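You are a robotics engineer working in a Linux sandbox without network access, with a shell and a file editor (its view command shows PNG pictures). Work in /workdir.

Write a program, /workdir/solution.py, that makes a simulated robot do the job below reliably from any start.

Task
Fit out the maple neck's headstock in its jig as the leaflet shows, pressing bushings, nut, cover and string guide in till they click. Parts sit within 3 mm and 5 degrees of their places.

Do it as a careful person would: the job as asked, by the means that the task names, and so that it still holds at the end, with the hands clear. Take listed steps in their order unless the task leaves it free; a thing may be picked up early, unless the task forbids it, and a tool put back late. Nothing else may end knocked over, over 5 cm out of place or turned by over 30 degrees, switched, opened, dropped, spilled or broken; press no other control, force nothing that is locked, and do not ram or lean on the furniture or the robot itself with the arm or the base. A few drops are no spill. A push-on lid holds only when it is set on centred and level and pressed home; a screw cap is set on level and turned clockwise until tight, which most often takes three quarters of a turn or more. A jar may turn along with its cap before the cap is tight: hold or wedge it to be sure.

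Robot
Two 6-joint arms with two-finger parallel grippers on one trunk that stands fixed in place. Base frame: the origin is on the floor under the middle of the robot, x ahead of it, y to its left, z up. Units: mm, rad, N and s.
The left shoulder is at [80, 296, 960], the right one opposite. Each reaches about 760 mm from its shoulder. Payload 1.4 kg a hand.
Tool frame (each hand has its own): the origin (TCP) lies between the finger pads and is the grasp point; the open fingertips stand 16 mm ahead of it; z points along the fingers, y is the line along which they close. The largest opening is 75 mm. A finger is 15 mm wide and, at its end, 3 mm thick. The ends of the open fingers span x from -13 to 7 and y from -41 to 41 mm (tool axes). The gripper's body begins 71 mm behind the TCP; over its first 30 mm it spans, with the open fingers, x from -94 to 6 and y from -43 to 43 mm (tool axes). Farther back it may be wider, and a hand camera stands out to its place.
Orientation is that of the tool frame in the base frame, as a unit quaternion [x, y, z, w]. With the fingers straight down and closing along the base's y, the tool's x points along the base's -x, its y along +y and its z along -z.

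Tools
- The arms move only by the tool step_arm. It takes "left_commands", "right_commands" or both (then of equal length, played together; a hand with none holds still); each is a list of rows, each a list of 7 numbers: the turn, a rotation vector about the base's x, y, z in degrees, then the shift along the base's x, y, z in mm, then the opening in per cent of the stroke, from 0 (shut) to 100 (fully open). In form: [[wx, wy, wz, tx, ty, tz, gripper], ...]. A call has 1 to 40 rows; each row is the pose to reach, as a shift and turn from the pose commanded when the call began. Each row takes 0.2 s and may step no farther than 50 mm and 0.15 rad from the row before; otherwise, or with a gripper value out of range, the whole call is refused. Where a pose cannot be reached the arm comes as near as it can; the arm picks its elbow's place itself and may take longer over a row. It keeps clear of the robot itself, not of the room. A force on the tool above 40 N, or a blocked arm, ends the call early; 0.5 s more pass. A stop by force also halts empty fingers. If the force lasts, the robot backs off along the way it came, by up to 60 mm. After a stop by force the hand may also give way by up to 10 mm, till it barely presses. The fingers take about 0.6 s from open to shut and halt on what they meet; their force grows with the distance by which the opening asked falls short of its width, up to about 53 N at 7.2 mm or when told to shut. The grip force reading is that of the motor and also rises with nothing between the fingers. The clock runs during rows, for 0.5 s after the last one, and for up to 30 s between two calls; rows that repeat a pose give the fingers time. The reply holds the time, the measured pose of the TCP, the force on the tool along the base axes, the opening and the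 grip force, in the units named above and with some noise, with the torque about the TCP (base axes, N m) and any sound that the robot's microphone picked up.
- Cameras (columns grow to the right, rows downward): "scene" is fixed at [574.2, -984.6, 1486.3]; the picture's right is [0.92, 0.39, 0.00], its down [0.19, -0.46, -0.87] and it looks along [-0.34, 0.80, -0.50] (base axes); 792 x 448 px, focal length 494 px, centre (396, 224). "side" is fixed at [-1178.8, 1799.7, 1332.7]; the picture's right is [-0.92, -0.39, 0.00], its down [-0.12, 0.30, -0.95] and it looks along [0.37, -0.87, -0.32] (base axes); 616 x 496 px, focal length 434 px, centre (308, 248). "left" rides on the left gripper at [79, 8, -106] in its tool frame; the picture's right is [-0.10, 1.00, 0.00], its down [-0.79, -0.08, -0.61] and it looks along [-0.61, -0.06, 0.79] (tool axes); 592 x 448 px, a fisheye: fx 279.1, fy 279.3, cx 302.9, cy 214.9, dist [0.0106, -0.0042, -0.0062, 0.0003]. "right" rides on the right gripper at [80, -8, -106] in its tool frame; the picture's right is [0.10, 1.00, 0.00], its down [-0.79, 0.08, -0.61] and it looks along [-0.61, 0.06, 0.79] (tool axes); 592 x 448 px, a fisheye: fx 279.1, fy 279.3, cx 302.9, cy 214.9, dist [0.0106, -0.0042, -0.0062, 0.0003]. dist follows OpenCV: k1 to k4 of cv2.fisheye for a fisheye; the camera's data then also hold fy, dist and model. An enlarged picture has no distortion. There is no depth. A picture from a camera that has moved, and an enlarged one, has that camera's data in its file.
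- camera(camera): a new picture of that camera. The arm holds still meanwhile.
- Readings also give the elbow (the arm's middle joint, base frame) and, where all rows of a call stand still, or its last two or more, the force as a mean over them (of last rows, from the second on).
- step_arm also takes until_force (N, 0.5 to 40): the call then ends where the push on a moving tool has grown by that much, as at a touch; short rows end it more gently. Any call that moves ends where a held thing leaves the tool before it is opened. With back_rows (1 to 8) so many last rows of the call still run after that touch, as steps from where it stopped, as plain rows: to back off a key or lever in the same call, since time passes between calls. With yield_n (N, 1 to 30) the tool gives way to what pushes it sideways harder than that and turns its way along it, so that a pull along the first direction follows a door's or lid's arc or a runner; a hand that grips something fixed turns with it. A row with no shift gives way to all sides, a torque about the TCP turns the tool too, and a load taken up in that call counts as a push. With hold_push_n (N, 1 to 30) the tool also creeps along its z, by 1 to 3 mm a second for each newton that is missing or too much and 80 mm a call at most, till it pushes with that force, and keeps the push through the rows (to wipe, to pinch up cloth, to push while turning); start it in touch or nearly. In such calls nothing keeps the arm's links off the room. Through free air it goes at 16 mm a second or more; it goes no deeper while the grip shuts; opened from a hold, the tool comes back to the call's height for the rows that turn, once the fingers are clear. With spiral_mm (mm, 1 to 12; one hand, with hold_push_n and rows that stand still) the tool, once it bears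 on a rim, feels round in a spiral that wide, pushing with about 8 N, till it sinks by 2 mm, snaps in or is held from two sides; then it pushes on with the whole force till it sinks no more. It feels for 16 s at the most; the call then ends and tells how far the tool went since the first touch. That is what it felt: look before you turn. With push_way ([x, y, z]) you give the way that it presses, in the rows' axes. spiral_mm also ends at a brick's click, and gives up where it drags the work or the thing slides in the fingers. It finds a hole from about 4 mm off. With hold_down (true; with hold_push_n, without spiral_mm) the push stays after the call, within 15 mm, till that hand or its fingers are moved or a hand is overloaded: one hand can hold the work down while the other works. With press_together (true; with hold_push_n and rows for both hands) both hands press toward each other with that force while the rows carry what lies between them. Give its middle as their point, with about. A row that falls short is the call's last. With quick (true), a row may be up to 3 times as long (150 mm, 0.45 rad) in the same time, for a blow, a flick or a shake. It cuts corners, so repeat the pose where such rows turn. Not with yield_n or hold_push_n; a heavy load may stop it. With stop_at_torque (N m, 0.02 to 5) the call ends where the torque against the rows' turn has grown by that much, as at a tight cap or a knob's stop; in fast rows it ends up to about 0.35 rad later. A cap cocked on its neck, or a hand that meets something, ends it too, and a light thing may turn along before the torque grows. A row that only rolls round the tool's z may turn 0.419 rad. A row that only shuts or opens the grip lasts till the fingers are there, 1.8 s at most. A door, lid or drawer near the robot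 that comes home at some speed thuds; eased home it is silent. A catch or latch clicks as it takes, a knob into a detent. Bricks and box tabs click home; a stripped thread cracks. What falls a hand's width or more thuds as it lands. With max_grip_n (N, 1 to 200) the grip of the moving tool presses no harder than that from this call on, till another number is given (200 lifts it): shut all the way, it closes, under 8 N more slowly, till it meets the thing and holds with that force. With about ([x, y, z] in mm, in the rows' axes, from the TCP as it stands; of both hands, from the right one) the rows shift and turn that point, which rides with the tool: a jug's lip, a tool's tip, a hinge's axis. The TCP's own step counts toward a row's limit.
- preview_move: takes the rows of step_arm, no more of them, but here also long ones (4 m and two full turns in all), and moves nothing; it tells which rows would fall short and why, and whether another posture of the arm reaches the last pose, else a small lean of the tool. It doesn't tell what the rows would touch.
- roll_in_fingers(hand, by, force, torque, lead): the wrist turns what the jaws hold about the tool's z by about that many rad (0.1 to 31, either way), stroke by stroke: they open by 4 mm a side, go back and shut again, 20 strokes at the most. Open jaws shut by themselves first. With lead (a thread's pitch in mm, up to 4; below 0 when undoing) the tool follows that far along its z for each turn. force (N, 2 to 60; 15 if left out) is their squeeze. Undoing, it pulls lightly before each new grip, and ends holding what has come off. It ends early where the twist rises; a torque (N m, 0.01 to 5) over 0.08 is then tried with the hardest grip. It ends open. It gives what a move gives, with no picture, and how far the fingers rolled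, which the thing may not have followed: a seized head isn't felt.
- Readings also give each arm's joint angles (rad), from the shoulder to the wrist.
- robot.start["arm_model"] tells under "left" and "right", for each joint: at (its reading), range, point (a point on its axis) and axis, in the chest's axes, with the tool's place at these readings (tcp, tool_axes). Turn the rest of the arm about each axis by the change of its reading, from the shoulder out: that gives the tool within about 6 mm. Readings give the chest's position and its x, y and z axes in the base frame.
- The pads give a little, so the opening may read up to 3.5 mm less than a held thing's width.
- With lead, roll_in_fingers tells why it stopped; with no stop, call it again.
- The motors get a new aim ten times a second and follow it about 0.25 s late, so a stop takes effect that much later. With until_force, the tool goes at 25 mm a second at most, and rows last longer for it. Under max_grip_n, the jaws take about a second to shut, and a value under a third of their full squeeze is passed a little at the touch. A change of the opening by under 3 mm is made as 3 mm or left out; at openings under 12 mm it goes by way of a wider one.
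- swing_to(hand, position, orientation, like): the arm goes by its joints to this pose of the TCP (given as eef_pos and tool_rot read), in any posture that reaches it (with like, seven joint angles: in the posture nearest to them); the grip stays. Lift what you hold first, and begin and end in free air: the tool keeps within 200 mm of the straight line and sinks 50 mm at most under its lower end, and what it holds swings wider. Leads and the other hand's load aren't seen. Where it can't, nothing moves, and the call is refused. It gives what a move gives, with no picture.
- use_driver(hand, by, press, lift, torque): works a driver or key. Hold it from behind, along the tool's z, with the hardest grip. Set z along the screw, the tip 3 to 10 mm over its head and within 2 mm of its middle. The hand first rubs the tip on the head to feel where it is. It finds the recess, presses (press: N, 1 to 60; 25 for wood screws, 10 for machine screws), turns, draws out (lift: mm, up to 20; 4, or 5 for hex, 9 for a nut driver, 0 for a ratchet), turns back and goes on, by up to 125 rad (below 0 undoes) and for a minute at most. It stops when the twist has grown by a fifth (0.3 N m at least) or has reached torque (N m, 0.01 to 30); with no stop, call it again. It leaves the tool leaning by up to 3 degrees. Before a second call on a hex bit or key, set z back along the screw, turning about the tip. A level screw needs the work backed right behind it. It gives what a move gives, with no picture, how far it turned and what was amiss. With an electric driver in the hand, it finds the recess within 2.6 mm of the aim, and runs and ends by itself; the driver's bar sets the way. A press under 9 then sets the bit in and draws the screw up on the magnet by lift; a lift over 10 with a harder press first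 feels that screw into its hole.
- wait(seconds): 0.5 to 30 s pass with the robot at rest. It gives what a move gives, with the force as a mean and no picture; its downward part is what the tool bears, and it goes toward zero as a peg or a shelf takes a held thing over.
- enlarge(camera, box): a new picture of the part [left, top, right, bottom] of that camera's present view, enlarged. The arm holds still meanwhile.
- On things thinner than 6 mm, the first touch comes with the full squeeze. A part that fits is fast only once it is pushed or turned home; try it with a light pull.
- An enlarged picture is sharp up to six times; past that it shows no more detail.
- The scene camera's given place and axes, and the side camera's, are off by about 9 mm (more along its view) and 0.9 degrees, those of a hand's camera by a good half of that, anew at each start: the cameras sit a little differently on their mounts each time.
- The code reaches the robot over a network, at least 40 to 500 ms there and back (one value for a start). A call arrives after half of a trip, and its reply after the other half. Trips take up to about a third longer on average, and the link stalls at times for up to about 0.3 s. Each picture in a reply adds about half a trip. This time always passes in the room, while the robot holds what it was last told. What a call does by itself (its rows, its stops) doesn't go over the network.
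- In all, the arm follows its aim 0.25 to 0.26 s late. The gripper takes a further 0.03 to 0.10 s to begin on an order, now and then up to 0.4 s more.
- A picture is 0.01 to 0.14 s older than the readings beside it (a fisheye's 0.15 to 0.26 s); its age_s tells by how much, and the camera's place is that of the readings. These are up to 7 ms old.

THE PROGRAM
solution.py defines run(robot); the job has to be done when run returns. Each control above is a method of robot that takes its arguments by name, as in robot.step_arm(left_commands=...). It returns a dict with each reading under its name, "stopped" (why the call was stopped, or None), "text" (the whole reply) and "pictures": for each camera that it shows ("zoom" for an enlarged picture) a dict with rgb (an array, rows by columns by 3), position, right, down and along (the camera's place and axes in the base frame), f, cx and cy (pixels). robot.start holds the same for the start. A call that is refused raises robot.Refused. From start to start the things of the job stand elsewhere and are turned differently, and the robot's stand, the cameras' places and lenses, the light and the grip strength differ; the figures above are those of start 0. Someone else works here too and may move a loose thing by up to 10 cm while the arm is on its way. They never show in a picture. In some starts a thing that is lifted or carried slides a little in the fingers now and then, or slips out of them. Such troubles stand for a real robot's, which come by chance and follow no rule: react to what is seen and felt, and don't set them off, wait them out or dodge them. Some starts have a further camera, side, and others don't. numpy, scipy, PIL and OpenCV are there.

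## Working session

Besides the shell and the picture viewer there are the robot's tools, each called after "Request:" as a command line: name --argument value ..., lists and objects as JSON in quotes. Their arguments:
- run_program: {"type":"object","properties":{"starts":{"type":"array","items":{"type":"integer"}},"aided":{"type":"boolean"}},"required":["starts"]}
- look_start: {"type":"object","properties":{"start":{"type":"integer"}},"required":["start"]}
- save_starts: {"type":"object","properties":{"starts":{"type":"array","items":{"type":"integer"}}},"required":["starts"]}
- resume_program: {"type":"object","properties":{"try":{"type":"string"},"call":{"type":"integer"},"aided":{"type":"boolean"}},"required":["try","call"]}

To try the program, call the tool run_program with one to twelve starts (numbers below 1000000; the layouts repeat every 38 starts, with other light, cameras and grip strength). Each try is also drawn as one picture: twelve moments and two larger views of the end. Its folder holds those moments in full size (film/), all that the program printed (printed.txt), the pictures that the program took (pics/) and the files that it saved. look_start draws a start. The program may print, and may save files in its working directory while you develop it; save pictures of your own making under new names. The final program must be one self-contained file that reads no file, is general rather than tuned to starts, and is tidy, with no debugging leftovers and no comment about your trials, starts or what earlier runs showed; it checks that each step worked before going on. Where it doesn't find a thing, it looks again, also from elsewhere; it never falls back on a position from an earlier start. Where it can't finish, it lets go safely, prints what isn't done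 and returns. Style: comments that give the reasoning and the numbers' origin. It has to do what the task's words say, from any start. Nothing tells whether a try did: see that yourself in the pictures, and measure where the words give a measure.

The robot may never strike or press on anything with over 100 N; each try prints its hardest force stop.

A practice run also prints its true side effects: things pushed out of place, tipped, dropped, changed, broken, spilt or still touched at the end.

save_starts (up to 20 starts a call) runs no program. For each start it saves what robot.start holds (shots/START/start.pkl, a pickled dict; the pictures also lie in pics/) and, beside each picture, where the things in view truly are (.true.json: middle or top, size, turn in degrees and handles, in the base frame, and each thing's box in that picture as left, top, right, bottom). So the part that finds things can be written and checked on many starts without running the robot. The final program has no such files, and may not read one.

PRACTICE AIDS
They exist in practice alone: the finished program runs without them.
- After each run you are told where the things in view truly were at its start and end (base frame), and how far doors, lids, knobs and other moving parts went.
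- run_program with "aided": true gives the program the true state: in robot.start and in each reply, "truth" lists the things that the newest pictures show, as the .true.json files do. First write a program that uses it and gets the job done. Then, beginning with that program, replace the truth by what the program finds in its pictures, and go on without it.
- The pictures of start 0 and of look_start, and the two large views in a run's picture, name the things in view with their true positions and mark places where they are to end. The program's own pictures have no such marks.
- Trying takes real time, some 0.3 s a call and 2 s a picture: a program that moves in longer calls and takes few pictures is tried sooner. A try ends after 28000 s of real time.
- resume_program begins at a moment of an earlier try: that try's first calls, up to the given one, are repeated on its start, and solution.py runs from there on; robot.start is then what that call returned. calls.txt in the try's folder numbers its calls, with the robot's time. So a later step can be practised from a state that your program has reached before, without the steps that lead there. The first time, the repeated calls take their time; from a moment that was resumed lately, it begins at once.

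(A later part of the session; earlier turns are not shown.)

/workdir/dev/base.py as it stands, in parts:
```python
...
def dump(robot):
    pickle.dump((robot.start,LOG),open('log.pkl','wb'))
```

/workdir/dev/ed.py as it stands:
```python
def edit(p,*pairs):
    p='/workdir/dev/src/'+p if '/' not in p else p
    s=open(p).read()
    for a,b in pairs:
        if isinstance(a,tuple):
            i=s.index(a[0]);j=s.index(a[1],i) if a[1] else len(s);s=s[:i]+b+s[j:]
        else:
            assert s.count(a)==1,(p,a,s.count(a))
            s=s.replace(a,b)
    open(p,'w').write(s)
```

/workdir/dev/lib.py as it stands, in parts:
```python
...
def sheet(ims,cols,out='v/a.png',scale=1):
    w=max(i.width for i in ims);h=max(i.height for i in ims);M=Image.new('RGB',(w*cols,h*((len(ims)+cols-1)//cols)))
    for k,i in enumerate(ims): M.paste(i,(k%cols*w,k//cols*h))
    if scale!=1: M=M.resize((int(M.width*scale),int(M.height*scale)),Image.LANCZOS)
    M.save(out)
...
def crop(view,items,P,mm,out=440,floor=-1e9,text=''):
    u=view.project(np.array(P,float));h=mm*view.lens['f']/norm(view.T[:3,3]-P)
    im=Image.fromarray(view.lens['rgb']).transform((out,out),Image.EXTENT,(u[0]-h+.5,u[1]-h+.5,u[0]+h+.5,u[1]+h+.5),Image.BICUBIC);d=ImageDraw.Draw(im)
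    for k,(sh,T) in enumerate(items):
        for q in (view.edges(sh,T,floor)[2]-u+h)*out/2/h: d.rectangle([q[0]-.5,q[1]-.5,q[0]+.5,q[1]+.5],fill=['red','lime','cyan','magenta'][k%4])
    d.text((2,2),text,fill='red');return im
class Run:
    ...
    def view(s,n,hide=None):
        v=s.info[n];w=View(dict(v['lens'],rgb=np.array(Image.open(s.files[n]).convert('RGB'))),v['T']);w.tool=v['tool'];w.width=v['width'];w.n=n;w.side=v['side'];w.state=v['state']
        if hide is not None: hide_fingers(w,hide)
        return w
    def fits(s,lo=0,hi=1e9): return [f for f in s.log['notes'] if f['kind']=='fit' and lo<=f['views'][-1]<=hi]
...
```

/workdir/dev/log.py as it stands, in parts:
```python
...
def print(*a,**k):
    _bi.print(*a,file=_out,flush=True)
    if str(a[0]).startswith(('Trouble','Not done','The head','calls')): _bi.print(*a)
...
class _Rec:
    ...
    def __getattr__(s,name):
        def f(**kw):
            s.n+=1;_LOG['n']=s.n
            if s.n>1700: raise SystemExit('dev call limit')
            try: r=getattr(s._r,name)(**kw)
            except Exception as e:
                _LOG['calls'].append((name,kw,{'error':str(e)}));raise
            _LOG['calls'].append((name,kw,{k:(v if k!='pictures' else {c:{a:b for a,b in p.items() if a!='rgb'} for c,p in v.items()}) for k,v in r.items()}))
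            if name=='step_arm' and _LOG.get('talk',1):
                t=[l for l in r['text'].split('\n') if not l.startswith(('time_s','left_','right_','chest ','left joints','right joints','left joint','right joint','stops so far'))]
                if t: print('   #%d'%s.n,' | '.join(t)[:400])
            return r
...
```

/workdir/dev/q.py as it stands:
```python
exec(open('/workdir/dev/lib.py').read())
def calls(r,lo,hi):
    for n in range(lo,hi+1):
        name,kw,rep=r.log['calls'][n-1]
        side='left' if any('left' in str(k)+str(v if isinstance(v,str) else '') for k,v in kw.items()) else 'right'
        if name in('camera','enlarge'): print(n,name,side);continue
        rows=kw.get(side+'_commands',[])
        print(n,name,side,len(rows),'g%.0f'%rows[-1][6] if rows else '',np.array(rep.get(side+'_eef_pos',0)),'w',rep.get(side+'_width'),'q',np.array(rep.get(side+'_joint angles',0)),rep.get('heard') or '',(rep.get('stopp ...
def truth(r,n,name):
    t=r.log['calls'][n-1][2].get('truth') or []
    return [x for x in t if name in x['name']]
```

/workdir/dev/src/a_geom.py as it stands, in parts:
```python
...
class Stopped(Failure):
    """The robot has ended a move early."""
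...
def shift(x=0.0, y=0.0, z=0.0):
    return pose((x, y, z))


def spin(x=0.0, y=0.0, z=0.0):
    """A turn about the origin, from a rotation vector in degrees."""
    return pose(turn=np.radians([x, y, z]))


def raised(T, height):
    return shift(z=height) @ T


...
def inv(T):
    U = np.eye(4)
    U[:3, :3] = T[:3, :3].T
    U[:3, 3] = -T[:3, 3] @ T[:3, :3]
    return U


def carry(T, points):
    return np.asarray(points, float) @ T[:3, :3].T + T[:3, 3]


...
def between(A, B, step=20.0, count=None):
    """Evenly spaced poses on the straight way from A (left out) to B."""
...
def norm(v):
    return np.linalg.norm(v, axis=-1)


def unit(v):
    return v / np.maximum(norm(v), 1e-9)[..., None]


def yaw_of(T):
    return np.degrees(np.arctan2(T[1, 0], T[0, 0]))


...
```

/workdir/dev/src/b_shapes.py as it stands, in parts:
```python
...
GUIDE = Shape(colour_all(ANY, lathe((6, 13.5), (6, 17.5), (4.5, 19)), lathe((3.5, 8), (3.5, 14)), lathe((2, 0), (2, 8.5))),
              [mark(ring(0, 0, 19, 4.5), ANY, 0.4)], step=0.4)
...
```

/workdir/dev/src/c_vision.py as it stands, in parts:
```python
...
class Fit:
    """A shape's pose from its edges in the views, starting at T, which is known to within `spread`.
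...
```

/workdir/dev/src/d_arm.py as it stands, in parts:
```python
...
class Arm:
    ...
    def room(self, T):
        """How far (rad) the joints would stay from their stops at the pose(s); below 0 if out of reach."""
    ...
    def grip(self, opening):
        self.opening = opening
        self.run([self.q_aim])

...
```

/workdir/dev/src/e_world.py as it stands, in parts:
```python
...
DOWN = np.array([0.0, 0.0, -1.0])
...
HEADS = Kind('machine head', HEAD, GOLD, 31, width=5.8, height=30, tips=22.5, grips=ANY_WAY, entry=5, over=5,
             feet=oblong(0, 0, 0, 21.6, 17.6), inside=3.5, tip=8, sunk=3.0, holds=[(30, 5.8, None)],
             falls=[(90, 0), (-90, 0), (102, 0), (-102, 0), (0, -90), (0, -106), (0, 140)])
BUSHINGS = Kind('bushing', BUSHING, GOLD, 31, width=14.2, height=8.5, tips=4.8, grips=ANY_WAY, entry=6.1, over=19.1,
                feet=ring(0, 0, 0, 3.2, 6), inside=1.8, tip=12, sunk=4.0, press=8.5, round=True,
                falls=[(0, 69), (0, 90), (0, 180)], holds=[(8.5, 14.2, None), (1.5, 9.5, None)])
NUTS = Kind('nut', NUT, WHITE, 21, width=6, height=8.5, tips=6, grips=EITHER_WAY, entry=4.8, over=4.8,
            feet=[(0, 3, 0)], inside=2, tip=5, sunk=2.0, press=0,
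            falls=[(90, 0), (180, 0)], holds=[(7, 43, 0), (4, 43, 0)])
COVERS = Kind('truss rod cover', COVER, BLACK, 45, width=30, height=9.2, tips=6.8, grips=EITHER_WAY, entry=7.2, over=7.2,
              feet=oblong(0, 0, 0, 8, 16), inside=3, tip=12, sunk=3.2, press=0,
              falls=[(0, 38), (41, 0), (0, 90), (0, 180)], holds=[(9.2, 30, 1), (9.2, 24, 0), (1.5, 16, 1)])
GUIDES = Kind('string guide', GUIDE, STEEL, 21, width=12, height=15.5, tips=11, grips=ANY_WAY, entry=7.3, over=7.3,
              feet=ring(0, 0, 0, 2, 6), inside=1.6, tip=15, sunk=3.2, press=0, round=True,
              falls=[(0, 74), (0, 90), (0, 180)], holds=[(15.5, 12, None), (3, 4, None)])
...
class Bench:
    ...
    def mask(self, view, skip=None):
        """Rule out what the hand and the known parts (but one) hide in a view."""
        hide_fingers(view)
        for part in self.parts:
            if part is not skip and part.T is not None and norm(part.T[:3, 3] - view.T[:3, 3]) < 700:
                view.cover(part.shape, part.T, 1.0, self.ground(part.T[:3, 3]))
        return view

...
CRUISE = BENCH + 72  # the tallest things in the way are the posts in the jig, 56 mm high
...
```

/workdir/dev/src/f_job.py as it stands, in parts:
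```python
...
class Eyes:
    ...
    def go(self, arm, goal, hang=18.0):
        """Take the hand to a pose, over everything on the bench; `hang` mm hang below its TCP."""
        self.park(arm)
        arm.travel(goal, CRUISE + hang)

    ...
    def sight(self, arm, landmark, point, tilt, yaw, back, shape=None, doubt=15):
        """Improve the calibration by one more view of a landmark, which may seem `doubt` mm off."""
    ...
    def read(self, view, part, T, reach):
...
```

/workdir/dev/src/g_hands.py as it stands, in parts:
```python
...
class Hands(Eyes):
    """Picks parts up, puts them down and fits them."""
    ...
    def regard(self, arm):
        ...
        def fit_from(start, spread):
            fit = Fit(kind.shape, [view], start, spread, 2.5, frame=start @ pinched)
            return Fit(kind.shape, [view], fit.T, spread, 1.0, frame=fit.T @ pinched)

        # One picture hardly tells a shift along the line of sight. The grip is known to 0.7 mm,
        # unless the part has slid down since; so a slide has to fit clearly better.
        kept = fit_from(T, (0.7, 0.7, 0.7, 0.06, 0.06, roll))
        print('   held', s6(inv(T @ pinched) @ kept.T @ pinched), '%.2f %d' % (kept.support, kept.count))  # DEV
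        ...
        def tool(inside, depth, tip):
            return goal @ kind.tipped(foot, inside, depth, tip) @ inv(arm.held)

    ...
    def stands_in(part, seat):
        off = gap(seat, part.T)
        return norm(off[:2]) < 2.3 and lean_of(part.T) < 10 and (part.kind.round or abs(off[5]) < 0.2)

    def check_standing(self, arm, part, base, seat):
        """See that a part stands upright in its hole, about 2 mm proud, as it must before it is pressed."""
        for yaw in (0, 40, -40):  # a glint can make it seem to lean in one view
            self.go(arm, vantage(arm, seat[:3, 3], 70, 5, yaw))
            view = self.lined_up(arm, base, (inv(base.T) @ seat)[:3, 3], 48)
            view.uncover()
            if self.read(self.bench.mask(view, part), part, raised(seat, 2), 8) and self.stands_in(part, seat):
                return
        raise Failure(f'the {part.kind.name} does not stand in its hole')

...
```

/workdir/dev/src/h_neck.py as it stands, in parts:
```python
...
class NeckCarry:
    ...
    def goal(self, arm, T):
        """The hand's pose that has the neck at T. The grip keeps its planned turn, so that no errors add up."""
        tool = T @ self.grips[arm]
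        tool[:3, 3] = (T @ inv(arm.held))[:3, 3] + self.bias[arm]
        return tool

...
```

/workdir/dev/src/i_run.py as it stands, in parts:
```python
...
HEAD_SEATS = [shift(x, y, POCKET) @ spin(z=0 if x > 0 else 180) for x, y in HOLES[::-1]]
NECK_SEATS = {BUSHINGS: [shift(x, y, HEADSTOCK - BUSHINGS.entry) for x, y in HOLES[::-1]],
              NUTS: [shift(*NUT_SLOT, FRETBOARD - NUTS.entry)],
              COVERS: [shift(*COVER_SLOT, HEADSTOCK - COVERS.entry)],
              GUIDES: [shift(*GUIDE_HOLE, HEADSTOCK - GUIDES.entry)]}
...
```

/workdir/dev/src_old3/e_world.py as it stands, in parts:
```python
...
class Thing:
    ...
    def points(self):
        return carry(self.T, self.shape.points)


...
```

```bash
cd /workdir; for d in runs/05[01]*; do echo -n "${d:5} "; awk '/^move string guide/{p=1} p' $d/dev.txt | grep -m4 "^move\|held\|sink\|grip" | sed 's/move string guide.*tilt/tilt/' | tr '\n' ' ' | tr -s ' ' | cut -c1-200; echo; done
```

```text
050_start10 tilt 30 lean 0 grip [ 0.49 -0.99 -0.67] 10.5 held [ 0.94 0.9 -0.56 1. -2.33 -0. ] 0.98 101 sink [ 0.81 0.81 -7.05] [-0.05 -0.27 -0.05] 

050_start38 tilt 45 lean 0 grip [-0.32 0.31 -1.21] 10.2 held [-0.01 0.06 -0.72 -6.73 5.08 0.02] 0.71 133 sink [ 0.1 5.06 -1.29] [ 0.87 -0.39 0.22] 

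050_start4 tilt 30 lean 0 grip [-0.6 0.67 -1.27] 10.1 held [ 0.44 0.42 -0.2 0.15 -0.13 0. ] 0.82 99 sink [-0.35 -0.48 -7.74] [-0.12 0.17 0.05] 

050_start40 tilt 35 lean 0 grip [0.26 0.71 0.97] 10.6 held [ 0.96 0.67 -1.01 1.75 0.39 0. ] 0.90 135 sink [ 1.28 0.48 -7.12] [ 0.39 -0.02 0.09] 

050_start41 tilt 30 lean 0 grip [ 0.49 0.58 -0.59] 10.3 held [ 1.14 1.18 -0.3 -0.28 0.28 0. ] 0.90 123 sink [ 0.16 0.46 -7.59] [ 0.14 -0.01 0.15] 

050_start44 tilt 40 lean 0 grip [ 0.83 -0.34 1.11] 10.4 held [ 0.74 0.64 -0.11 0.61 -0.53 -0. ] 0.91 138 sink [-0.3 -0.7 -6.78] [-0.12 -0.02 -0.34] 

050_start46 tilt 5 lean 0 grip [0.07 0.58 0.69] 10.2 held [ 0.4 0.41 -0.35 0.69 -0.4 0. ] 0.81 101 sink [ 0.13 -0.36 -6.61] [-0.11 -0.14 0.2 ] 

050_start47 
050_start49 tilt 5 lean 0 grip [ 1.3 -0.21 -0.5 ] 10.4 held [ 0.81 0.49 0.05 0.19 -0.16 0. ] 0.78 99 sink [ 0.8 0.43 -8.13] [ 0.04 -0.26 0.08] 

050_start51 tilt 25 lean 0 grip [ 1.18 -0.12 0.66] 10.6 held [ 1.23 0.76 -0.87 -0.11 -0.09 0. ] 0.90 133 sink [-0.04 -0.04 -7.21] [ 0.1 0.13 -0.24] 

050_start55 tilt 25 lean 0 grip [ 0.93 -0.46 0.75] 10.5 held [ 0.65 0.45 -0.57 -0.09 0.01 -0. ] 0.89 131 sink [ 0.66 0.36 -8.06] [ 0.07 0.1 -0.16] 

050_start8 tilt 5 lean 0 grip [-0.6 -0.69 -1.21] 10.5 held [ 0.7 0.8 -0.08 -3.99 -3.15 -0. ] 0.86 91 sink [ 0.19 0.25 -7.02] [-0.3 -0.02 0.08] 

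051_start47 tilt 10 lean 0 grip [-0.35 -0.08 -0.85] 10.5 held [ 0.45 0.4 -0.18 0.41 -0.2 0. ] 0.90 116 sink [-0.91 -0.15 -8.35] [-0.69 0.64 -0.07] 

051_start76 tilt 45 lean 0 grip [ 0.58 0.53 -0.53] 10.5 held [ 0.22 -0.07 -0.17 -6.38 6.88 -0.01] 0.70 148 sink [ 2.9 -0.85 -2.92] [ 0.13 -0.45 -0.45] 

051_start77 tilt 15 lean 0 grip [0.31 0.34 0.4 ] 10.2 held [ 0.74 0.78 -0.85 -0.03 -0.45 0. ] 0.94 115 sink [-0.6 -0.66 -7.85] [-0.27 0.37 -0.04] 

051_start79 tilt 30 lean 0 grip [ 0.53 -0.14 0.48] 10.3 held [ 1.12 1.28 -0.49 -0.3 0.52 -0. ] 0.86 119 sink [ 1.06 -0.75 -1.94] [ 0.09 -0.22 -0.14] 

051_start81 tilt 15 lean 0 grip [ 0.12 -0.22 -0.02] 10.3 held [ 1.11 1.19 -0.44 -1.78 -2.75 -0.01] 0.99 112 sink [-1.96 -1.07 -1.68] [-0.17 0.25 -0.05] 

051_start82 tilt 40 lean 0 grip [ 0.39 -1.52 -0.44] 10.4 held [ 0.51 -0.22 0.45 -7.28 -4.42 0. ] 0.56 138 sink [-0.14 -1.61 -8.67] [-0.4 -0. -0.15] 

051_start83 tilt 25 lean 0 grip [-0.46 0.58 0.31] 10.3 held [ 1.94 2.1 0.55 0.49 -0.44 -0. ] 1.00 115 sink [-2.2 -2.86 -1.67] [-0.69 0.56 0.24] 

051_start85 tilt 10 lean 0 grip [-0.99 0.76 -0.51] 10.4 held [ 0.55 0.64 -0.34 2.16 1.59 0. ] 0.88 106 sink [-0.08 -0.32 -7.55] [-0.06 0.15 -0.2 ] 

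051_start87 tilt 5 lean 0 grip [-0.6 -0.04 0.6 ] 10.4 held [ 0.57 0.48 -0.23 0.48 -0.19 0. ] 0.71 91 sink [-0.26 0.52 -7.6 ] [-0.38 0.28 0.04] 

051_start88 tilt 15 lean 0 grip [-1.01 0.46 -0.5 ] 10.5 held [ 0.64 0.67 -0.08 1.39 -1.09 -0. ] 0.88 121 sink [-1.28 -1.03 -1.4 ] [-0.12 0.18 -0.1 ] 

051_start92 tilt 10 lean 0 grip [ 0.98 1.02 -0.71] 10.3 held [ 0.57 0.57 -0.9 1.37 1.82 0. ] 0.89 115 sink [-0.47 -1.29 -0.86] [-0.32 0.02 0.03] 

051_start94 tilt 20 lean 0 grip [-0.69 0.03 -0.6 ] 10.5 held [ 0.3 0.31 -0.45 0.66 -1.04 -0. ] 0.89 111 sink [ 0.21 0.47 -6.89] [0.22 0. 0.14] 
```

```bash
cd /workdir; cat > /tmp/a.py <<'E'
exec(open('/workdir/dev/q.py').read())
ims=[]
for s in (83,79,81,92,88,94):
    r=Run('runs/051_start%d'%s)
    fs=[f for f in r.fits() if f['shape']=='GUIDE' and len(f['a'])>0 and np.allclose(f['a'][0][:3],0.7) and abs(f['a'][0][3]-0.06)<1e-6]
    f0,f1=fs[0],fs[1];n=f0['views'][0];v=r.view(n,1.5)
    P=carry(f0['T0'],(0,0,9))
    ims.append(crop(v,[(GUIDE,f0['T0']),(GUIDE,f1['T'])],P,16,out=500,text='%d'%s))
sheet(ims,3)
E
python3 /tmp/a.py; cat dev/src/c_vision.py | sed -n 60,202p
```

```text
        keep = (sample(self.clear, np.clip(pixels, -9, 9000)[None])[0] > 0) & (world[:, 2] > floor)
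        distance = norm(world - self.T[:3, 3])
        keep &= distance < 2.5 * distance[keep].min(initial=np.inf)  # the far ones of a slanting view blur together
        return points[keep], tone[keep], pixels[keep], along[keep][:, ::-1] * (-1, 1)


def find_edges(view, pixels, normals, tone, reach):
    """For each pixel, how far along its normal the nearest good edge lies, and how strong it is."""
    stride = np.maximum(reach / 12, 0.5)[:, None]
    offsets = np.arange(-16, 17) * stride
    line = pixels[:, None] + offsets[..., None] * normals[:, None]
    along = normals[:, None, ::-1] * (-1, 1) * np.maximum(stride, 0.8)[..., None]
    rgb = np.mean([sample(view.rgb, line + k * along) for k in range(-2, 3)], 0, float)
    # A logarithm would pull a blurred edge toward its dark side, so its tangent is used here.
    mean = rgb.mean(1, keepdims=True)
    profile = (tones(mean + 0.01 * (rgb - mean)) - tones(mean)) * 100
    drop = (profile[:, :-4] + profile[:, 1:-3] - profile[:, 3:-1] - profile[:, 4:]) / 2
    plain = norm(drop)
    known = np.any(tone, axis=1)[:, None]
    strength = np.where(known, 0.75 * np.maximum((drop * tone[:, None]).sum(-1), 0) + 0.25 * plain, plain)
    strength *= sample(view.clear, line[:, 2:-2]) > 0
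    left, middle, right = strength[:, :-2], strength[:, 1:-1], strength[:, 2:]
    peak = offsets[:, 3:-3] + 0.5 * stride * (left - right) / np.minimum(left + right - 2 * middle, -1e-6)
    merit = np.sqrt(middle) * (middle >= np.maximum(left, right)) * np.exp(-(peak / reach[:, None]) ** 2)
    pick = np.arange(len(pixels)), merit.argmax(1)
    return peak[pick], middle[pick] * (merit[pick] > 0)


class Fit:
    """A shape's pose from its edges in the views, starting at T, which is known to within `spread`.

    T: the pose found. info: what the pictures alone tell of it (inverse covariance of a nudge in
    the shape's frame). support: the share of the expected edges that are there. count: their number.
    """

    def __init__(self, shape, views, T, spread, reach=2.0, floor=-np.inf, frame=None):
        # `spread` holds in `frame`, if one is given. The 7th unknown: edges that all lie a little outside.
        local = np.eye(4) if frame is None else inv(frame) @ T
        about = np.eye(7)
        about[:3, :3] = about[3:6, 3:6] = local[:3, :3]
        about[:3, 3:6] = np.cross(local[:3, 3], local[:3, :3].T).T
        prior = about.T @ np.diag(np.r_[spread, 0.1] ** -2.0) @ about
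        self.T, self.info, self.support, self.count = T, np.zeros((6, 6)), 0.0, 0
        for radius in np.geomspace(reach, 0.5, 5).tolist() + [0.5]:
            rows = [self.measure(shape, view, radius, floor) for view in views]
            slope, miss, strength = (np.concatenate(column) for column in zip(*rows))
            if len(miss) < 8:
                return
            drift = np.r_[six_of(inv(T) @ self.T), 0]
            step = np.zeros(7)
            for _ in range(6):
                rest = miss - slope @ step
                # Edges are good to about 0.06 mm, but neighbours err alike: 40 count in full at most.
                weight = (strength / (strength + 0.08)) ** 2 / (1 + (3 * rest / radius) ** 2) ** 2
                weight *= min(1, 40 / len(miss)) / (0.06 * radius / 0.5) ** 2
                info = slope.T @ (slope * weight[:, None])
                step = np.linalg.solve(info + prior, slope.T @ (weight * miss) - prior @ drift)
            self.T = self.T @ nudge(step)
        self.info = info[:6, :6] - np.outer(info[6, :6], info[6, :6]) / (info[6, 6] + prior[6, 6])
        self.support = np.mean((np.abs(miss - slope @ step) < 0.25) & (strength > 0.05))
        self.count = len(miss)

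    @property
    def merit(self):
        """Edges found less edges missed, to compare poses that show different edges."""
        return self.count * (2 * self.support - 1)

    def measure(self, shape, view, radius, floor):
        points, tone, pixels, normals = view.edges(shape, self.T, floor)
        if not len(points):
            return np.zeros((0, 7)), np.zeros(0), np.zeros(0)
        moved = view.project(carry(self.T, points[:, None] + 0.01 * np.eye(3))) - pixels[:, None]
        pull = (moved * normals[:, None]).sum(-1) / 0.01  # pixels along the normal for each mm
        scale = norm(pull)
        offset, strength = find_edges(view, pixels, normals, tone, np.maximum(radius * scale, 2.0))
        slope = np.c_[pull, np.cross(points, pull), scale] / scale[:, None]
        return slope, offset / scale, strength


def search(shape, view, poses, reach, grain=1.0, floor=-np.inf):
    """Slide the shape level, up to `reach` mm from each of the poses (which share one place).

    Gives the best pose and the share of the shape's edges that it explains. The picture is
    resampled on a level plane, `grain` mm a pixel, where sliding is a correlation.
    """
    eye = view.T[:3, 3]
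    drawn = []
    for T in poses:
        points, way, tone = shape.edges(carry(inv(T), eye))
        middle = np.array(view.clear.shape[::-1]) / 2
        keep = (np.abs(view.project(carry(T, points)) - middle) < 1.2 * middle).all(1)
        keep &= (carry(T, points)[:, 2] > floor) & (unit(eye - carry(T, points))[:, 2] > 0.15)  # not seen edge-on
        if keep.sum() < 8:
            return poses[0], 0.0
        drawn.append((carry(T, points[keep]), carry(T, (points + 0.01 * way)[keep]), tone[keep]))
    level = np.median(drawn[0][0][:, 2])

    def flatten(points):
        return (eye + (points - eye) * (level - eye[2]) / (points[:, 2:] - eye[2]))[:, :2] / grain

    every = flatten(np.vstack([d[0] for d in drawn]))
    low, pad = np.floor(every.min(0)).astype(int), int(reach / grain)
    size = np.ceil(every.max(0)).astype(int) - low + 1
    x, y = np.meshgrid(*(np.arange(a - pad, a + n + pad) * grain for a, n in zip(low, size)), indexing='ij')
    pixels = np.clip(view.project(np.dstack([x, y, np.full(x.shape, level)])), -9, 9000)
    blur = 0.4 * grain * view.lens['f'] / norm(drawn[0][0].mean(0) - eye)
    image = cv2.GaussianBlur(tones(sample(cv2.GaussianBlur(view.rgb, (0, 0), blur), pixels)), (0, 0), 1.0)
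    clear = cv2.erode(sample(view.clear, pixels), np.ones((5, 5), 'u1')).astype('f4')
    gx, gy = np.gradient(image, axis=(0, 1))
    # Every clear edge counts alike, so that a faint outline that fits beats a bright one that doesn't.
    gain = clear / np.sqrt((gx ** 2 + gy ** 2).sum(-1) + 0.04 ** 2)
    gx, gy = gx * gain[..., None], gy * gain[..., None]
    fields = [*np.moveaxis(np.dstack([gx, gy]), -1, 0), (gx ** 2 - gy ** 2).sum(-1), (2 * gx * gy).sum(-1), clear]
    best, found = -1.0, poses[0]
    for T, (points, ahead, tone) in zip(poses, drawn):
        place = flatten(points)
        tx, ty = unit(flatten(ahead) - place).T
        plain = ~np.any(tone, axis=1)
        weights = [*(-ty * tone.T), *(tx * tone.T), plain * (ty ** 2 - tx ** 2), plain * -2 * tx * ty, tx * 0 + 1]
        sums = []
        for field, weight in zip(fields, weights):
            stamp = np.zeros(size, 'f4')
            np.add.at(stamp, tuple((place.round().astype(int) - low).T), weight)
            sums.append(cv2.matchTemplate(field.astype('f4'), stamp, cv2.TM_CCORR) if weight.any() else 0)
        score = sum(sums[:-1]) / np.maximum(sums[-1], min(0.7 * len(place), 200))
        if score.max() > best:
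            i, j = np.unravel_index(score.argmax(), score.shape)
            best, found = score.max(), shift((i - pad) * grain, (j - pad) * grain) @ T
    return found, best


def spots(view, centre, reach, tone, size):
    """Places within `reach` of `centre`, at its height, where a patch under `size` mm has this tone."""
    x, y = np.meshgrid(*(np.arange(c - reach, c + reach) for c in centre[:2]), indexing='ij')
    places = np.dstack([x, y, np.full(x.shape, centre[2])])
    pixels = np.clip(view.project(places), -9, 9000)
    image = (tones(sample(view.rgb, pixels)) @ tone).astype('f4')
    clear = cv2.erode(sample(view.clear, pixels), np.ones((5, 5), 'u1')) > 0
    image[~clear] = np.median(image[clear]) if clear.any() else 0
    disc = cv2.getStructuringElement(cv2.MORPH_ELLIPSE, (size, size))
    image = cv2.GaussianBlur(cv2.morphologyEx(image, cv2.MORPH_TOPHAT, disc), (0, 0), size / 7)
    peaks = (image >= cv2.dilate(image, disc)) & (image > 0.12) & clear
    return places[peaks][np.argsort(-image[peaks])]
```

View /workdir/v/a.png

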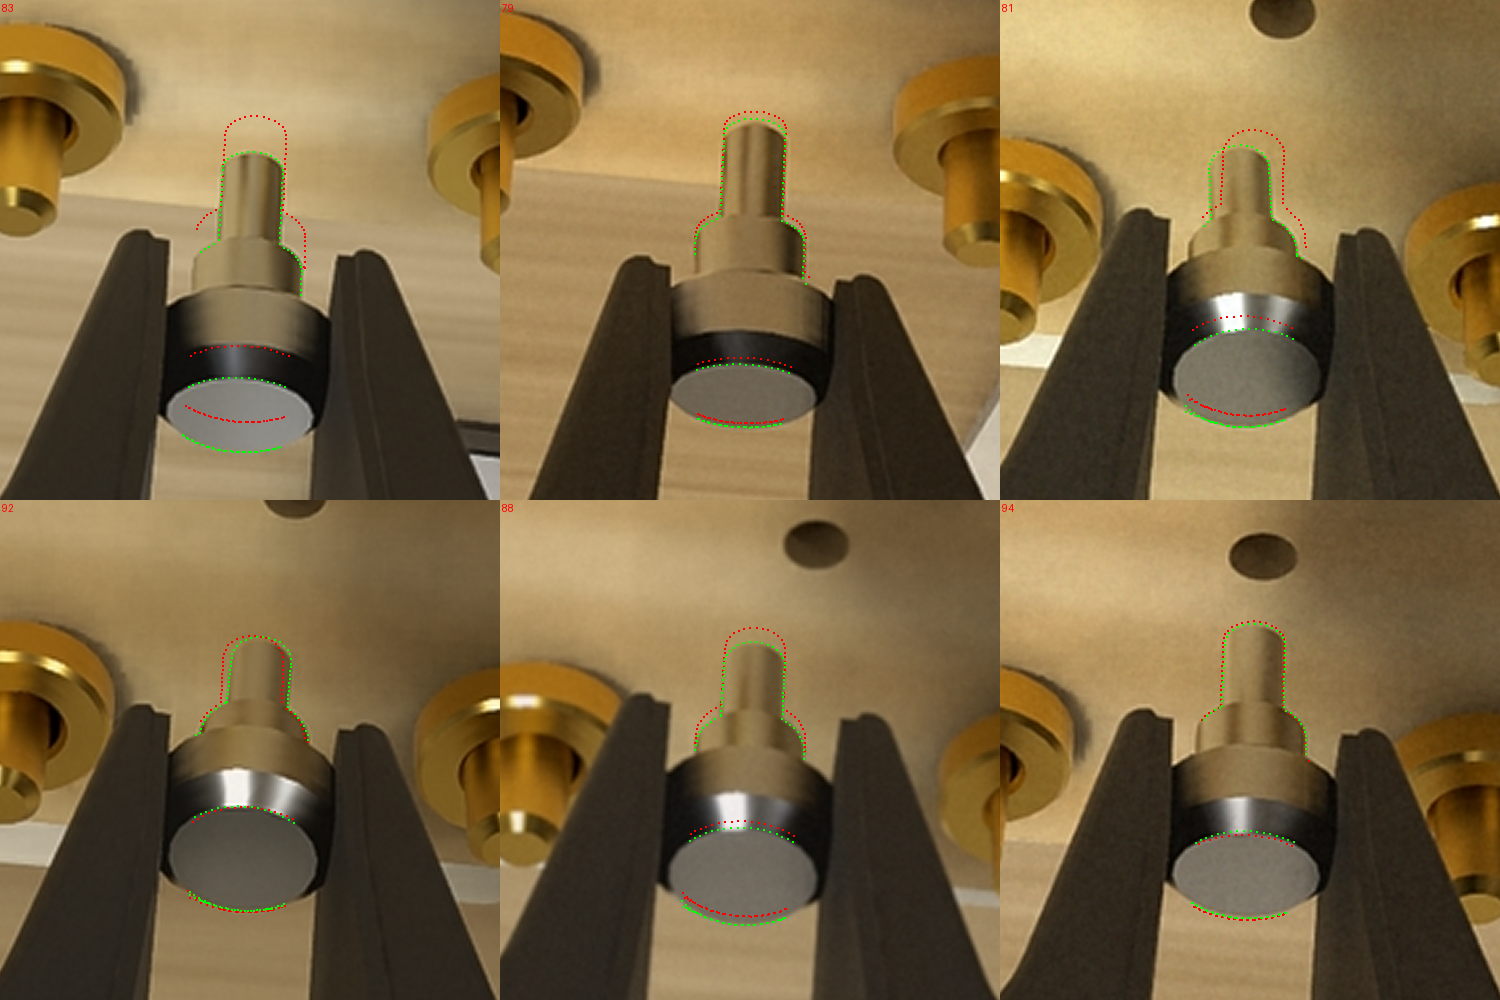

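```bash
cd /workdir; cat > dev/aimerr.py <<'E'
exec(open('/workdir/dev/q.py').read())
NAMES={'HEAD':('machine head',HEADS),'BUSHING':('bushing',BUSHINGS),'NUT':('nut',NUTS),'COVER':('cover',COVERS),'GUIDE':('guide',GUIDES)}
rows=[]
for d in sorted(sum([glob.glob('runs/%s*'%a) for a in sys.argv[1:]],[])):
    if '050_start47' in d: continue
    L=pickle.load(open(d+'/log.pkl','rb'));fits=[f for f in L['notes'] if f['kind']=='fit'];views={v['n']:v for v in L['views']}
    final={}
    for c in L['calls']:
        for t in c[2].get('truth') or []:
            if t['tilt']<3 and any(abs(t['centre'][2]-z)<0.6 and k in t['name'] for k,z in(('machine',777),('bushing',783),('nut',797),('cover',783),('guide',786))): final[t['name'],round(t['centre'][0]/6),round(t['centre'][1]/6)]=t
    byview={}
    for f in fits: byview.setdefault(f['views'][-1],[]).append(f)
    prev=None
    for n,fs in byview.items():
        if fs[0]['shape'] not in NAMES or not fs[0]['a'] or len(fs)<11 or fs[10]['shape'] not in('NECK','JIG'): 
            prev=None;continue
        name,kind=NAMES[fs[0]['shape']];first=prev!=name;prev=name
        T0,T1,base=fs[0]['T0'],fs[1]['T'],fs[10]
        if fs[1]['support']<0.7 or base['support']<0.7: continue
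        seats=[base['T']@s for s in (HEAD_SEATS if kind is HEADS else NECK_SEATS[kind])]
        seat=min(seats,key=lambda s:norm((s-T1)[:2,3]))
        mid=(kind.shape.points.min(0)+kind.shape.points.max(0))/2
        tr=[t for t in L['calls'][n-1][2].get('truth') or [] if name in t['name']]
        if not tr: continue
        t=max(tr,key=lambda t:t['centre'][2]);c=np.array(t['centre'])
        ends=[np.array(e['centre']) for e in final.values() if name in e['name']]
        if not ends: continue
        e=min(ends,key=lambda e:norm((e-c)[:2]))
        if norm((e-c)[:2])>9 or c[2]-e[2]<12: continue
        if kind.round: seat=seat@spin(z=yaw_of(inv(seat)@T1))
        ray=unit(carry(T1,mid)-views[n]['T'][:3,3]);out=unit(ray*(1,1,0));side=np.cross(DOWN,out)
        err=lambda T:carry(T,mid)-carry(seat,mid)-(c-e)
        dl=(carry(T1,mid)-carry(T0,mid))@ray
        rows.append((name,first,dl,err(T0)@ray,err(T1)@ray,err(T1)@out,err(T1)@side,err(T1)[2],(err(T1)-dl*ray)@out,(err(T1)-dl*ray)[2],d[5:]))
for name,_ in NAMES.values():
  for first in (True,False):
    A=np.array([r[2:-1] for r in rows if r[0]==name and r[1]==first])
    if len(A)>2: print('%-13s'%name,'first' if first else 'later',len(A),' '.join('%s %.2f(%.2f)'%(k,m,s) for k,m,s in zip('dl prior_ray fit_ray out side z out0 z0'.split(),A.mean(0),A.std(0))),'slope %.2f'%np.polyfit(A[:,0],A[:,2],1)[0])
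pickle.dump(rows,open('/tmp/rows.pkl','wb'))
E
python3 dev/aimerr.py 050 051
```

```text
Traceback (most recent call last):
  File "/workdir/dev/aimerr.py", line 10, in <module>
    if t['tilt']<3 and any(abs(t['centre'][2]-z)<0.6 and k in t['name'] for k,z in(('machine',777),('bushing',783),('nut',797),('cover',783),('guide',786))): final[t['name'],round(t['centre'][0]/6),round(t['centre'][1]/6)]=t
       ~^^^^^^^^
KeyError: 'tilt'
```

```bash
cd /workdir; sed -i "s/t\['tilt'\]<3/t.get('tilt',9)<3/" dev/aimerr.py; python3 dev/aimerr.py 050 051
```

```text
machine head  first 119 dl 0.43(0.60) prior_ray -0.16(0.66) fit_ray 0.26(0.66) out 0.27(0.54) side -0.21(0.50) z -0.07(0.53) out0 -0.07(0.58) z0 0.17(0.49) slope 0.49
bushing       first 137 dl -0.57(0.66) prior_ray 0.75(0.93) fit_ray 0.19(1.02) out -0.35(0.97) side -0.53(0.61) z -0.70(0.59) out0 0.12(0.96) z0 -1.00(0.55) slope 0.70
bushing       later 37 dl -0.12(0.43) prior_ray -0.07(1.08) fit_ray -0.19(1.22) out -0.78(1.09) side -0.66(0.69) z -0.60(0.66) out0 -0.69(0.99) z0 -0.67(0.59) slope 1.38
nut           first 20 dl -1.00(0.66) prior_ray 0.50(0.76) fit_ray -0.51(0.83) out -0.65(0.87) side -0.67(0.54) z -0.09(0.68) out0 0.12(0.88) z0 -0.70(0.50) slope 0.62
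nut           later 10 dl -0.21(0.54) prior_ray -0.34(0.65) fit_ray -0.55(0.36) out -0.76(0.38) side -0.40(0.68) z -0.86(1.08) out0 -0.58(0.63) z0 -0.96(1.04) slope -0.00
cover         first 23 dl 1.10(0.37) prior_ray -0.06(0.76) fit_ray 1.04(0.82) out 0.89(0.82) side -0.22(0.51) z -0.51(0.46) out0 -0.03(0.72) z0 0.08(0.47) slope 0.84
cover         later 4 dl 0.78(0.22) prior_ray 1.07(0.47) fit_ray 1.85(0.63) out 1.49(0.53) side -0.02(0.52) z -1.16(0.36) out0 0.80(0.39) z0 -0.81(0.28) slope 2.40
guide         first 23 dl 0.90(0.77) prior_ray 0.21(1.80) fit_ray 1.11(1.50) out 0.47(1.38) side -0.10(0.53) z -1.19(0.75) out0 -0.23(1.56) z0 -0.65(0.99) slope -0.32
guide         later 20 dl 0.71(0.77) prior_ray 2.96(1.90) fit_ray 3.67(1.69) out 3.05(1.65) side -0.45(0.33) z -1.99(0.96) out0 2.45(1.85) z0 -1.65(0.93) slope -0.15
```

```bash
cd /workdir; python3 - <<'E'
import pickle,numpy as np
np.set_printoptions(precision=1,suppress=True)
R=pickle.load(open('/tmp/rows.pkl','rb'))
print('dl prior_ray fit_ray out side z out0 z0')
for r in R:
    if r[0]=='guide' and r[1]: print(r[-1],np.array(r[2:-1]))
print([ (r[-1],round(r[8],1),round(r[9],1)) for r in R if r[0]=='bushing' and r[1] and abs(r[8])>1.7])
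E
```

```text
dl prior_ray fit_ray out side z out0 z0
050_start10 [ 1.6 -0.5  1.1  1.  -0.5 -0.4 -0.4  0.4]
050_start38 [-0.7 -0.5 -1.1 -1.4  0.1 -1.1 -0.8 -1.2]
050_start4 [ 0.6 -0.1  0.5  0.1  0.1 -0.9 -0.5 -0.6]
050_start40 [ 1.6  0.1  1.6  1.3 -0.2 -1.  -0.1 -0.4]
050_start41 [ 1.5  0.8  2.4  1.7 -0.1 -1.7  0.4 -1. ]
050_start44 [ 1.  -0.3  0.7  0.7  0.7 -0.2 -0.2  0.2]
050_start46 [ 0.7  0.2  0.8  0.3 -0.6 -0.8 -0.1 -0.3]
050_start49 [ 0.6  1.   1.5 -0.  -0.6 -2.  -0.4 -1.6]
050_start51 [ 1.7 -1.6  0.1 -0.5  0.5 -1.  -1.9 -0.1]
050_start55 [ 1.   0.6  1.6  1.  -0.5 -1.4  0.2 -0.9]
050_start8 [ 0.7 -0.3  0.3 -1.2 -0.  -1.4 -1.6 -0.9]
051_start47 [ 0.6  0.2  0.8  0.2 -0.4 -0.9 -0.1 -0.5]
051_start77 [ 1.4 -0.1  1.3  0.4  0.6 -1.4 -0.6 -0.5]
051_start79 [ 1.7  0.1  1.8  1.3 -0.7 -1.3 -0.1 -0.5]
051_start79 [ 0.3 -2.  -1.7 -1.8  0.  -0.  -2.  -0. ]
051_start81 [ 1.5 -1.5  0.  -0.8 -1.2 -0.8 -1.9  0.2]
051_start83 [ 2.1  0.6  2.7  2.3 -0.2 -1.5  0.5 -0.3]
051_start83 [-1.4  7.9  6.5  5.1 -0.9 -4.   6.3 -4.8]
051_start85 [ 0.9  0.3  1.1  0.1  1.2 -1.4 -0.4 -0.7]
051_start87 [ 0.7  0.5  1.2  0.3  0.2 -1.2 -0.1 -0.7]
051_start88 [ 0.9 -0.   0.9  0.3 -0.  -0.9 -0.3 -0.3]
051_start92 [ 1.2  0.2  1.4  0.5  0.  -1.4 -0.3 -0.5]
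051_start94 [ 0.7 -0.7  0.  -0.5  0.4 -0.6 -1.  -0.2]
[('050_start10', np.float64(1.9), np.float64(-1.0)), ('050_start4', np.float64(2.1), np.float64(-1.7)), ('050_start49', np.float64(2.0), np.float64(-1.5)), ('051_start76', np.float64(2.4), np.float64(-0.9)), ('051_start76', np.float64(1.9), np.float64(-0.6)), ('051_start79', np.float64(2.2), np.float64(-1.1)), ('051_start81', np.float64(-2.4), np.float64(-0.3)), ('051_start83', np.float64(2.7), np.float64(-1.5)), ('051_start94', np.float64(-1.7), np.float64(-0.3)), ('051_start94', np.float64(-1.8), np.float64(-0.1))]
```

```bash
cd /workdir; cat > /tmp/e.py <<'E'
exec(open('/workdir/dev/ed.py').read())
edit('g_hands.py',
('''            return Fit(kind.shape, [view], fit.T, spread, 1.0, frame=fit.T @ pinched)

        # One picture hardly tells a shift along the line of sight. The grip is known to 0.7 mm,
        # unless the part has slid down since; so a slide has to fit clearly better.
''','''            fit = Fit(kind.shape, [view], fit.T, spread, 1.0, frame=fit.T @ pinched)
            # An outline that is 0.1 mm off would put the part 1 mm nearer or farther. So, along
            # the line of sight, it is put where it is likeliest without the picture.
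            place = (fit.T @ pinched)[:3, 3]
            ray = place - view.T[:3, 3]
            weighed = ray / np.square(spread[:3])
            fit.T = shift(*ray * (weighed @ ((start @ pinched)[:3, 3] - place)) / (weighed @ ray)) @ fit.T
            return fit

        # The grip is known to 0.7 mm, unless the part has slid down since; so a slide has to fit clearly better.
'''),
('''        for yaw in (0, 40, -40):  # a glint can make it seem to lean in one view
''','''        votes = []  # One view can be fooled: by a glint, or by a part that stands higher up and nearer.
        for yaw in (-35, 35, 0):
'''),
('''            if self.read(self.bench.mask(view, part), part, raised(seat, 2), 8) and self.stands_in(part, seat):
                return
''','''            votes.append(self.read(self.bench.mask(view, part), part, raised(seat, 2), 8) and self.stands_in(part, seat))
            if sum(votes) == 2:
                return
'''))
E
python3 /tmp/e.py
cat > dev/xdrop.py <<'E'

# experiment: the fingers open in mid-air once for each kind, at a random point of the way
_carry_to=Hands.carry_to
_DROP={'rng':None,'left':None}
def _carry_to2(self,arm,goal):
    if _DROP['rng'] is None:
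        _DROP['rng']=np.random.default_rng(int(abs(arm.robot.start['left_eef_pos'][0]*1000+arm.robot.start['right_eef_pos'][1]*77)))
        _DROP['left']={HEADS:_DROP['rng'].integers(0,6),BUSHINGS:_DROP['rng'].integers(0,9),NUTS:0,COVERS:0,GUIDES:0}
    kind,rng=arm.part.kind,_DROP['rng']
    _DROP['left'][kind]-=1
    if _DROP['left'][kind]==-1:
        here=arm.tool();end=goal@inv(arm.held);f=rng.uniform(0,1.1)
        way=between(raised(here,CRUISE+18-here[2,3]),raised(end,CRUISE+18-end[2,3]),count=20)
        T=way[min(int(f*20),19)] if f<1 else end
        if arm.room(T)>0.04:
            self.go(arm,T)
            print('DROP',kind.name,arm.tool()[:3,3])
            arm.grip(arm.width+10);arm.grip(0)
            raise Stopped('a move was stopped: the held thing left the tool')
    return _carry_to(self,arm,goal)
Hands.carry_to=_carry_to2
E
sh dev/mk.sh dev/xdrop.py; cat dev/mk.sh; sed -i 's/s.n>1700/s.n>2200/' dev/log.py; sh dev/mk.sh dev/xdrop.py; grep -n "def between" -A12 dev/src/a_geom.py
```

```text
#!/bin/sh
# dev build: sources + optional experiment + logging
cd /workdir; cat dev/src/*.py $@ dev/log.py > solution.py; python3 -c "import ast;ast.parse(open('solution.py').read())"; python3 -m pyflakes solution.py 2>/dev/null
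74:def between(A, B, step=20.0, count=None):
75-    """Evenly spaced poses on the straight way from A (left out) to B."""
76-    way = gap(A, B)
77-    count = count or int(max(norm(way[:3]) / step, norm(way[3:]) / 0.1)) + 1
78-    poses = []
79-    for part in np.arange(1, count + 1) / count:
80-        T = pose(turn=part * way[3:]) @ A
81-        T[:3, 3] = A[:3, 3] + part * way[:3]
82-        poses.append(T)
83-    return poses
84-
85-
86-def norm(v):
```

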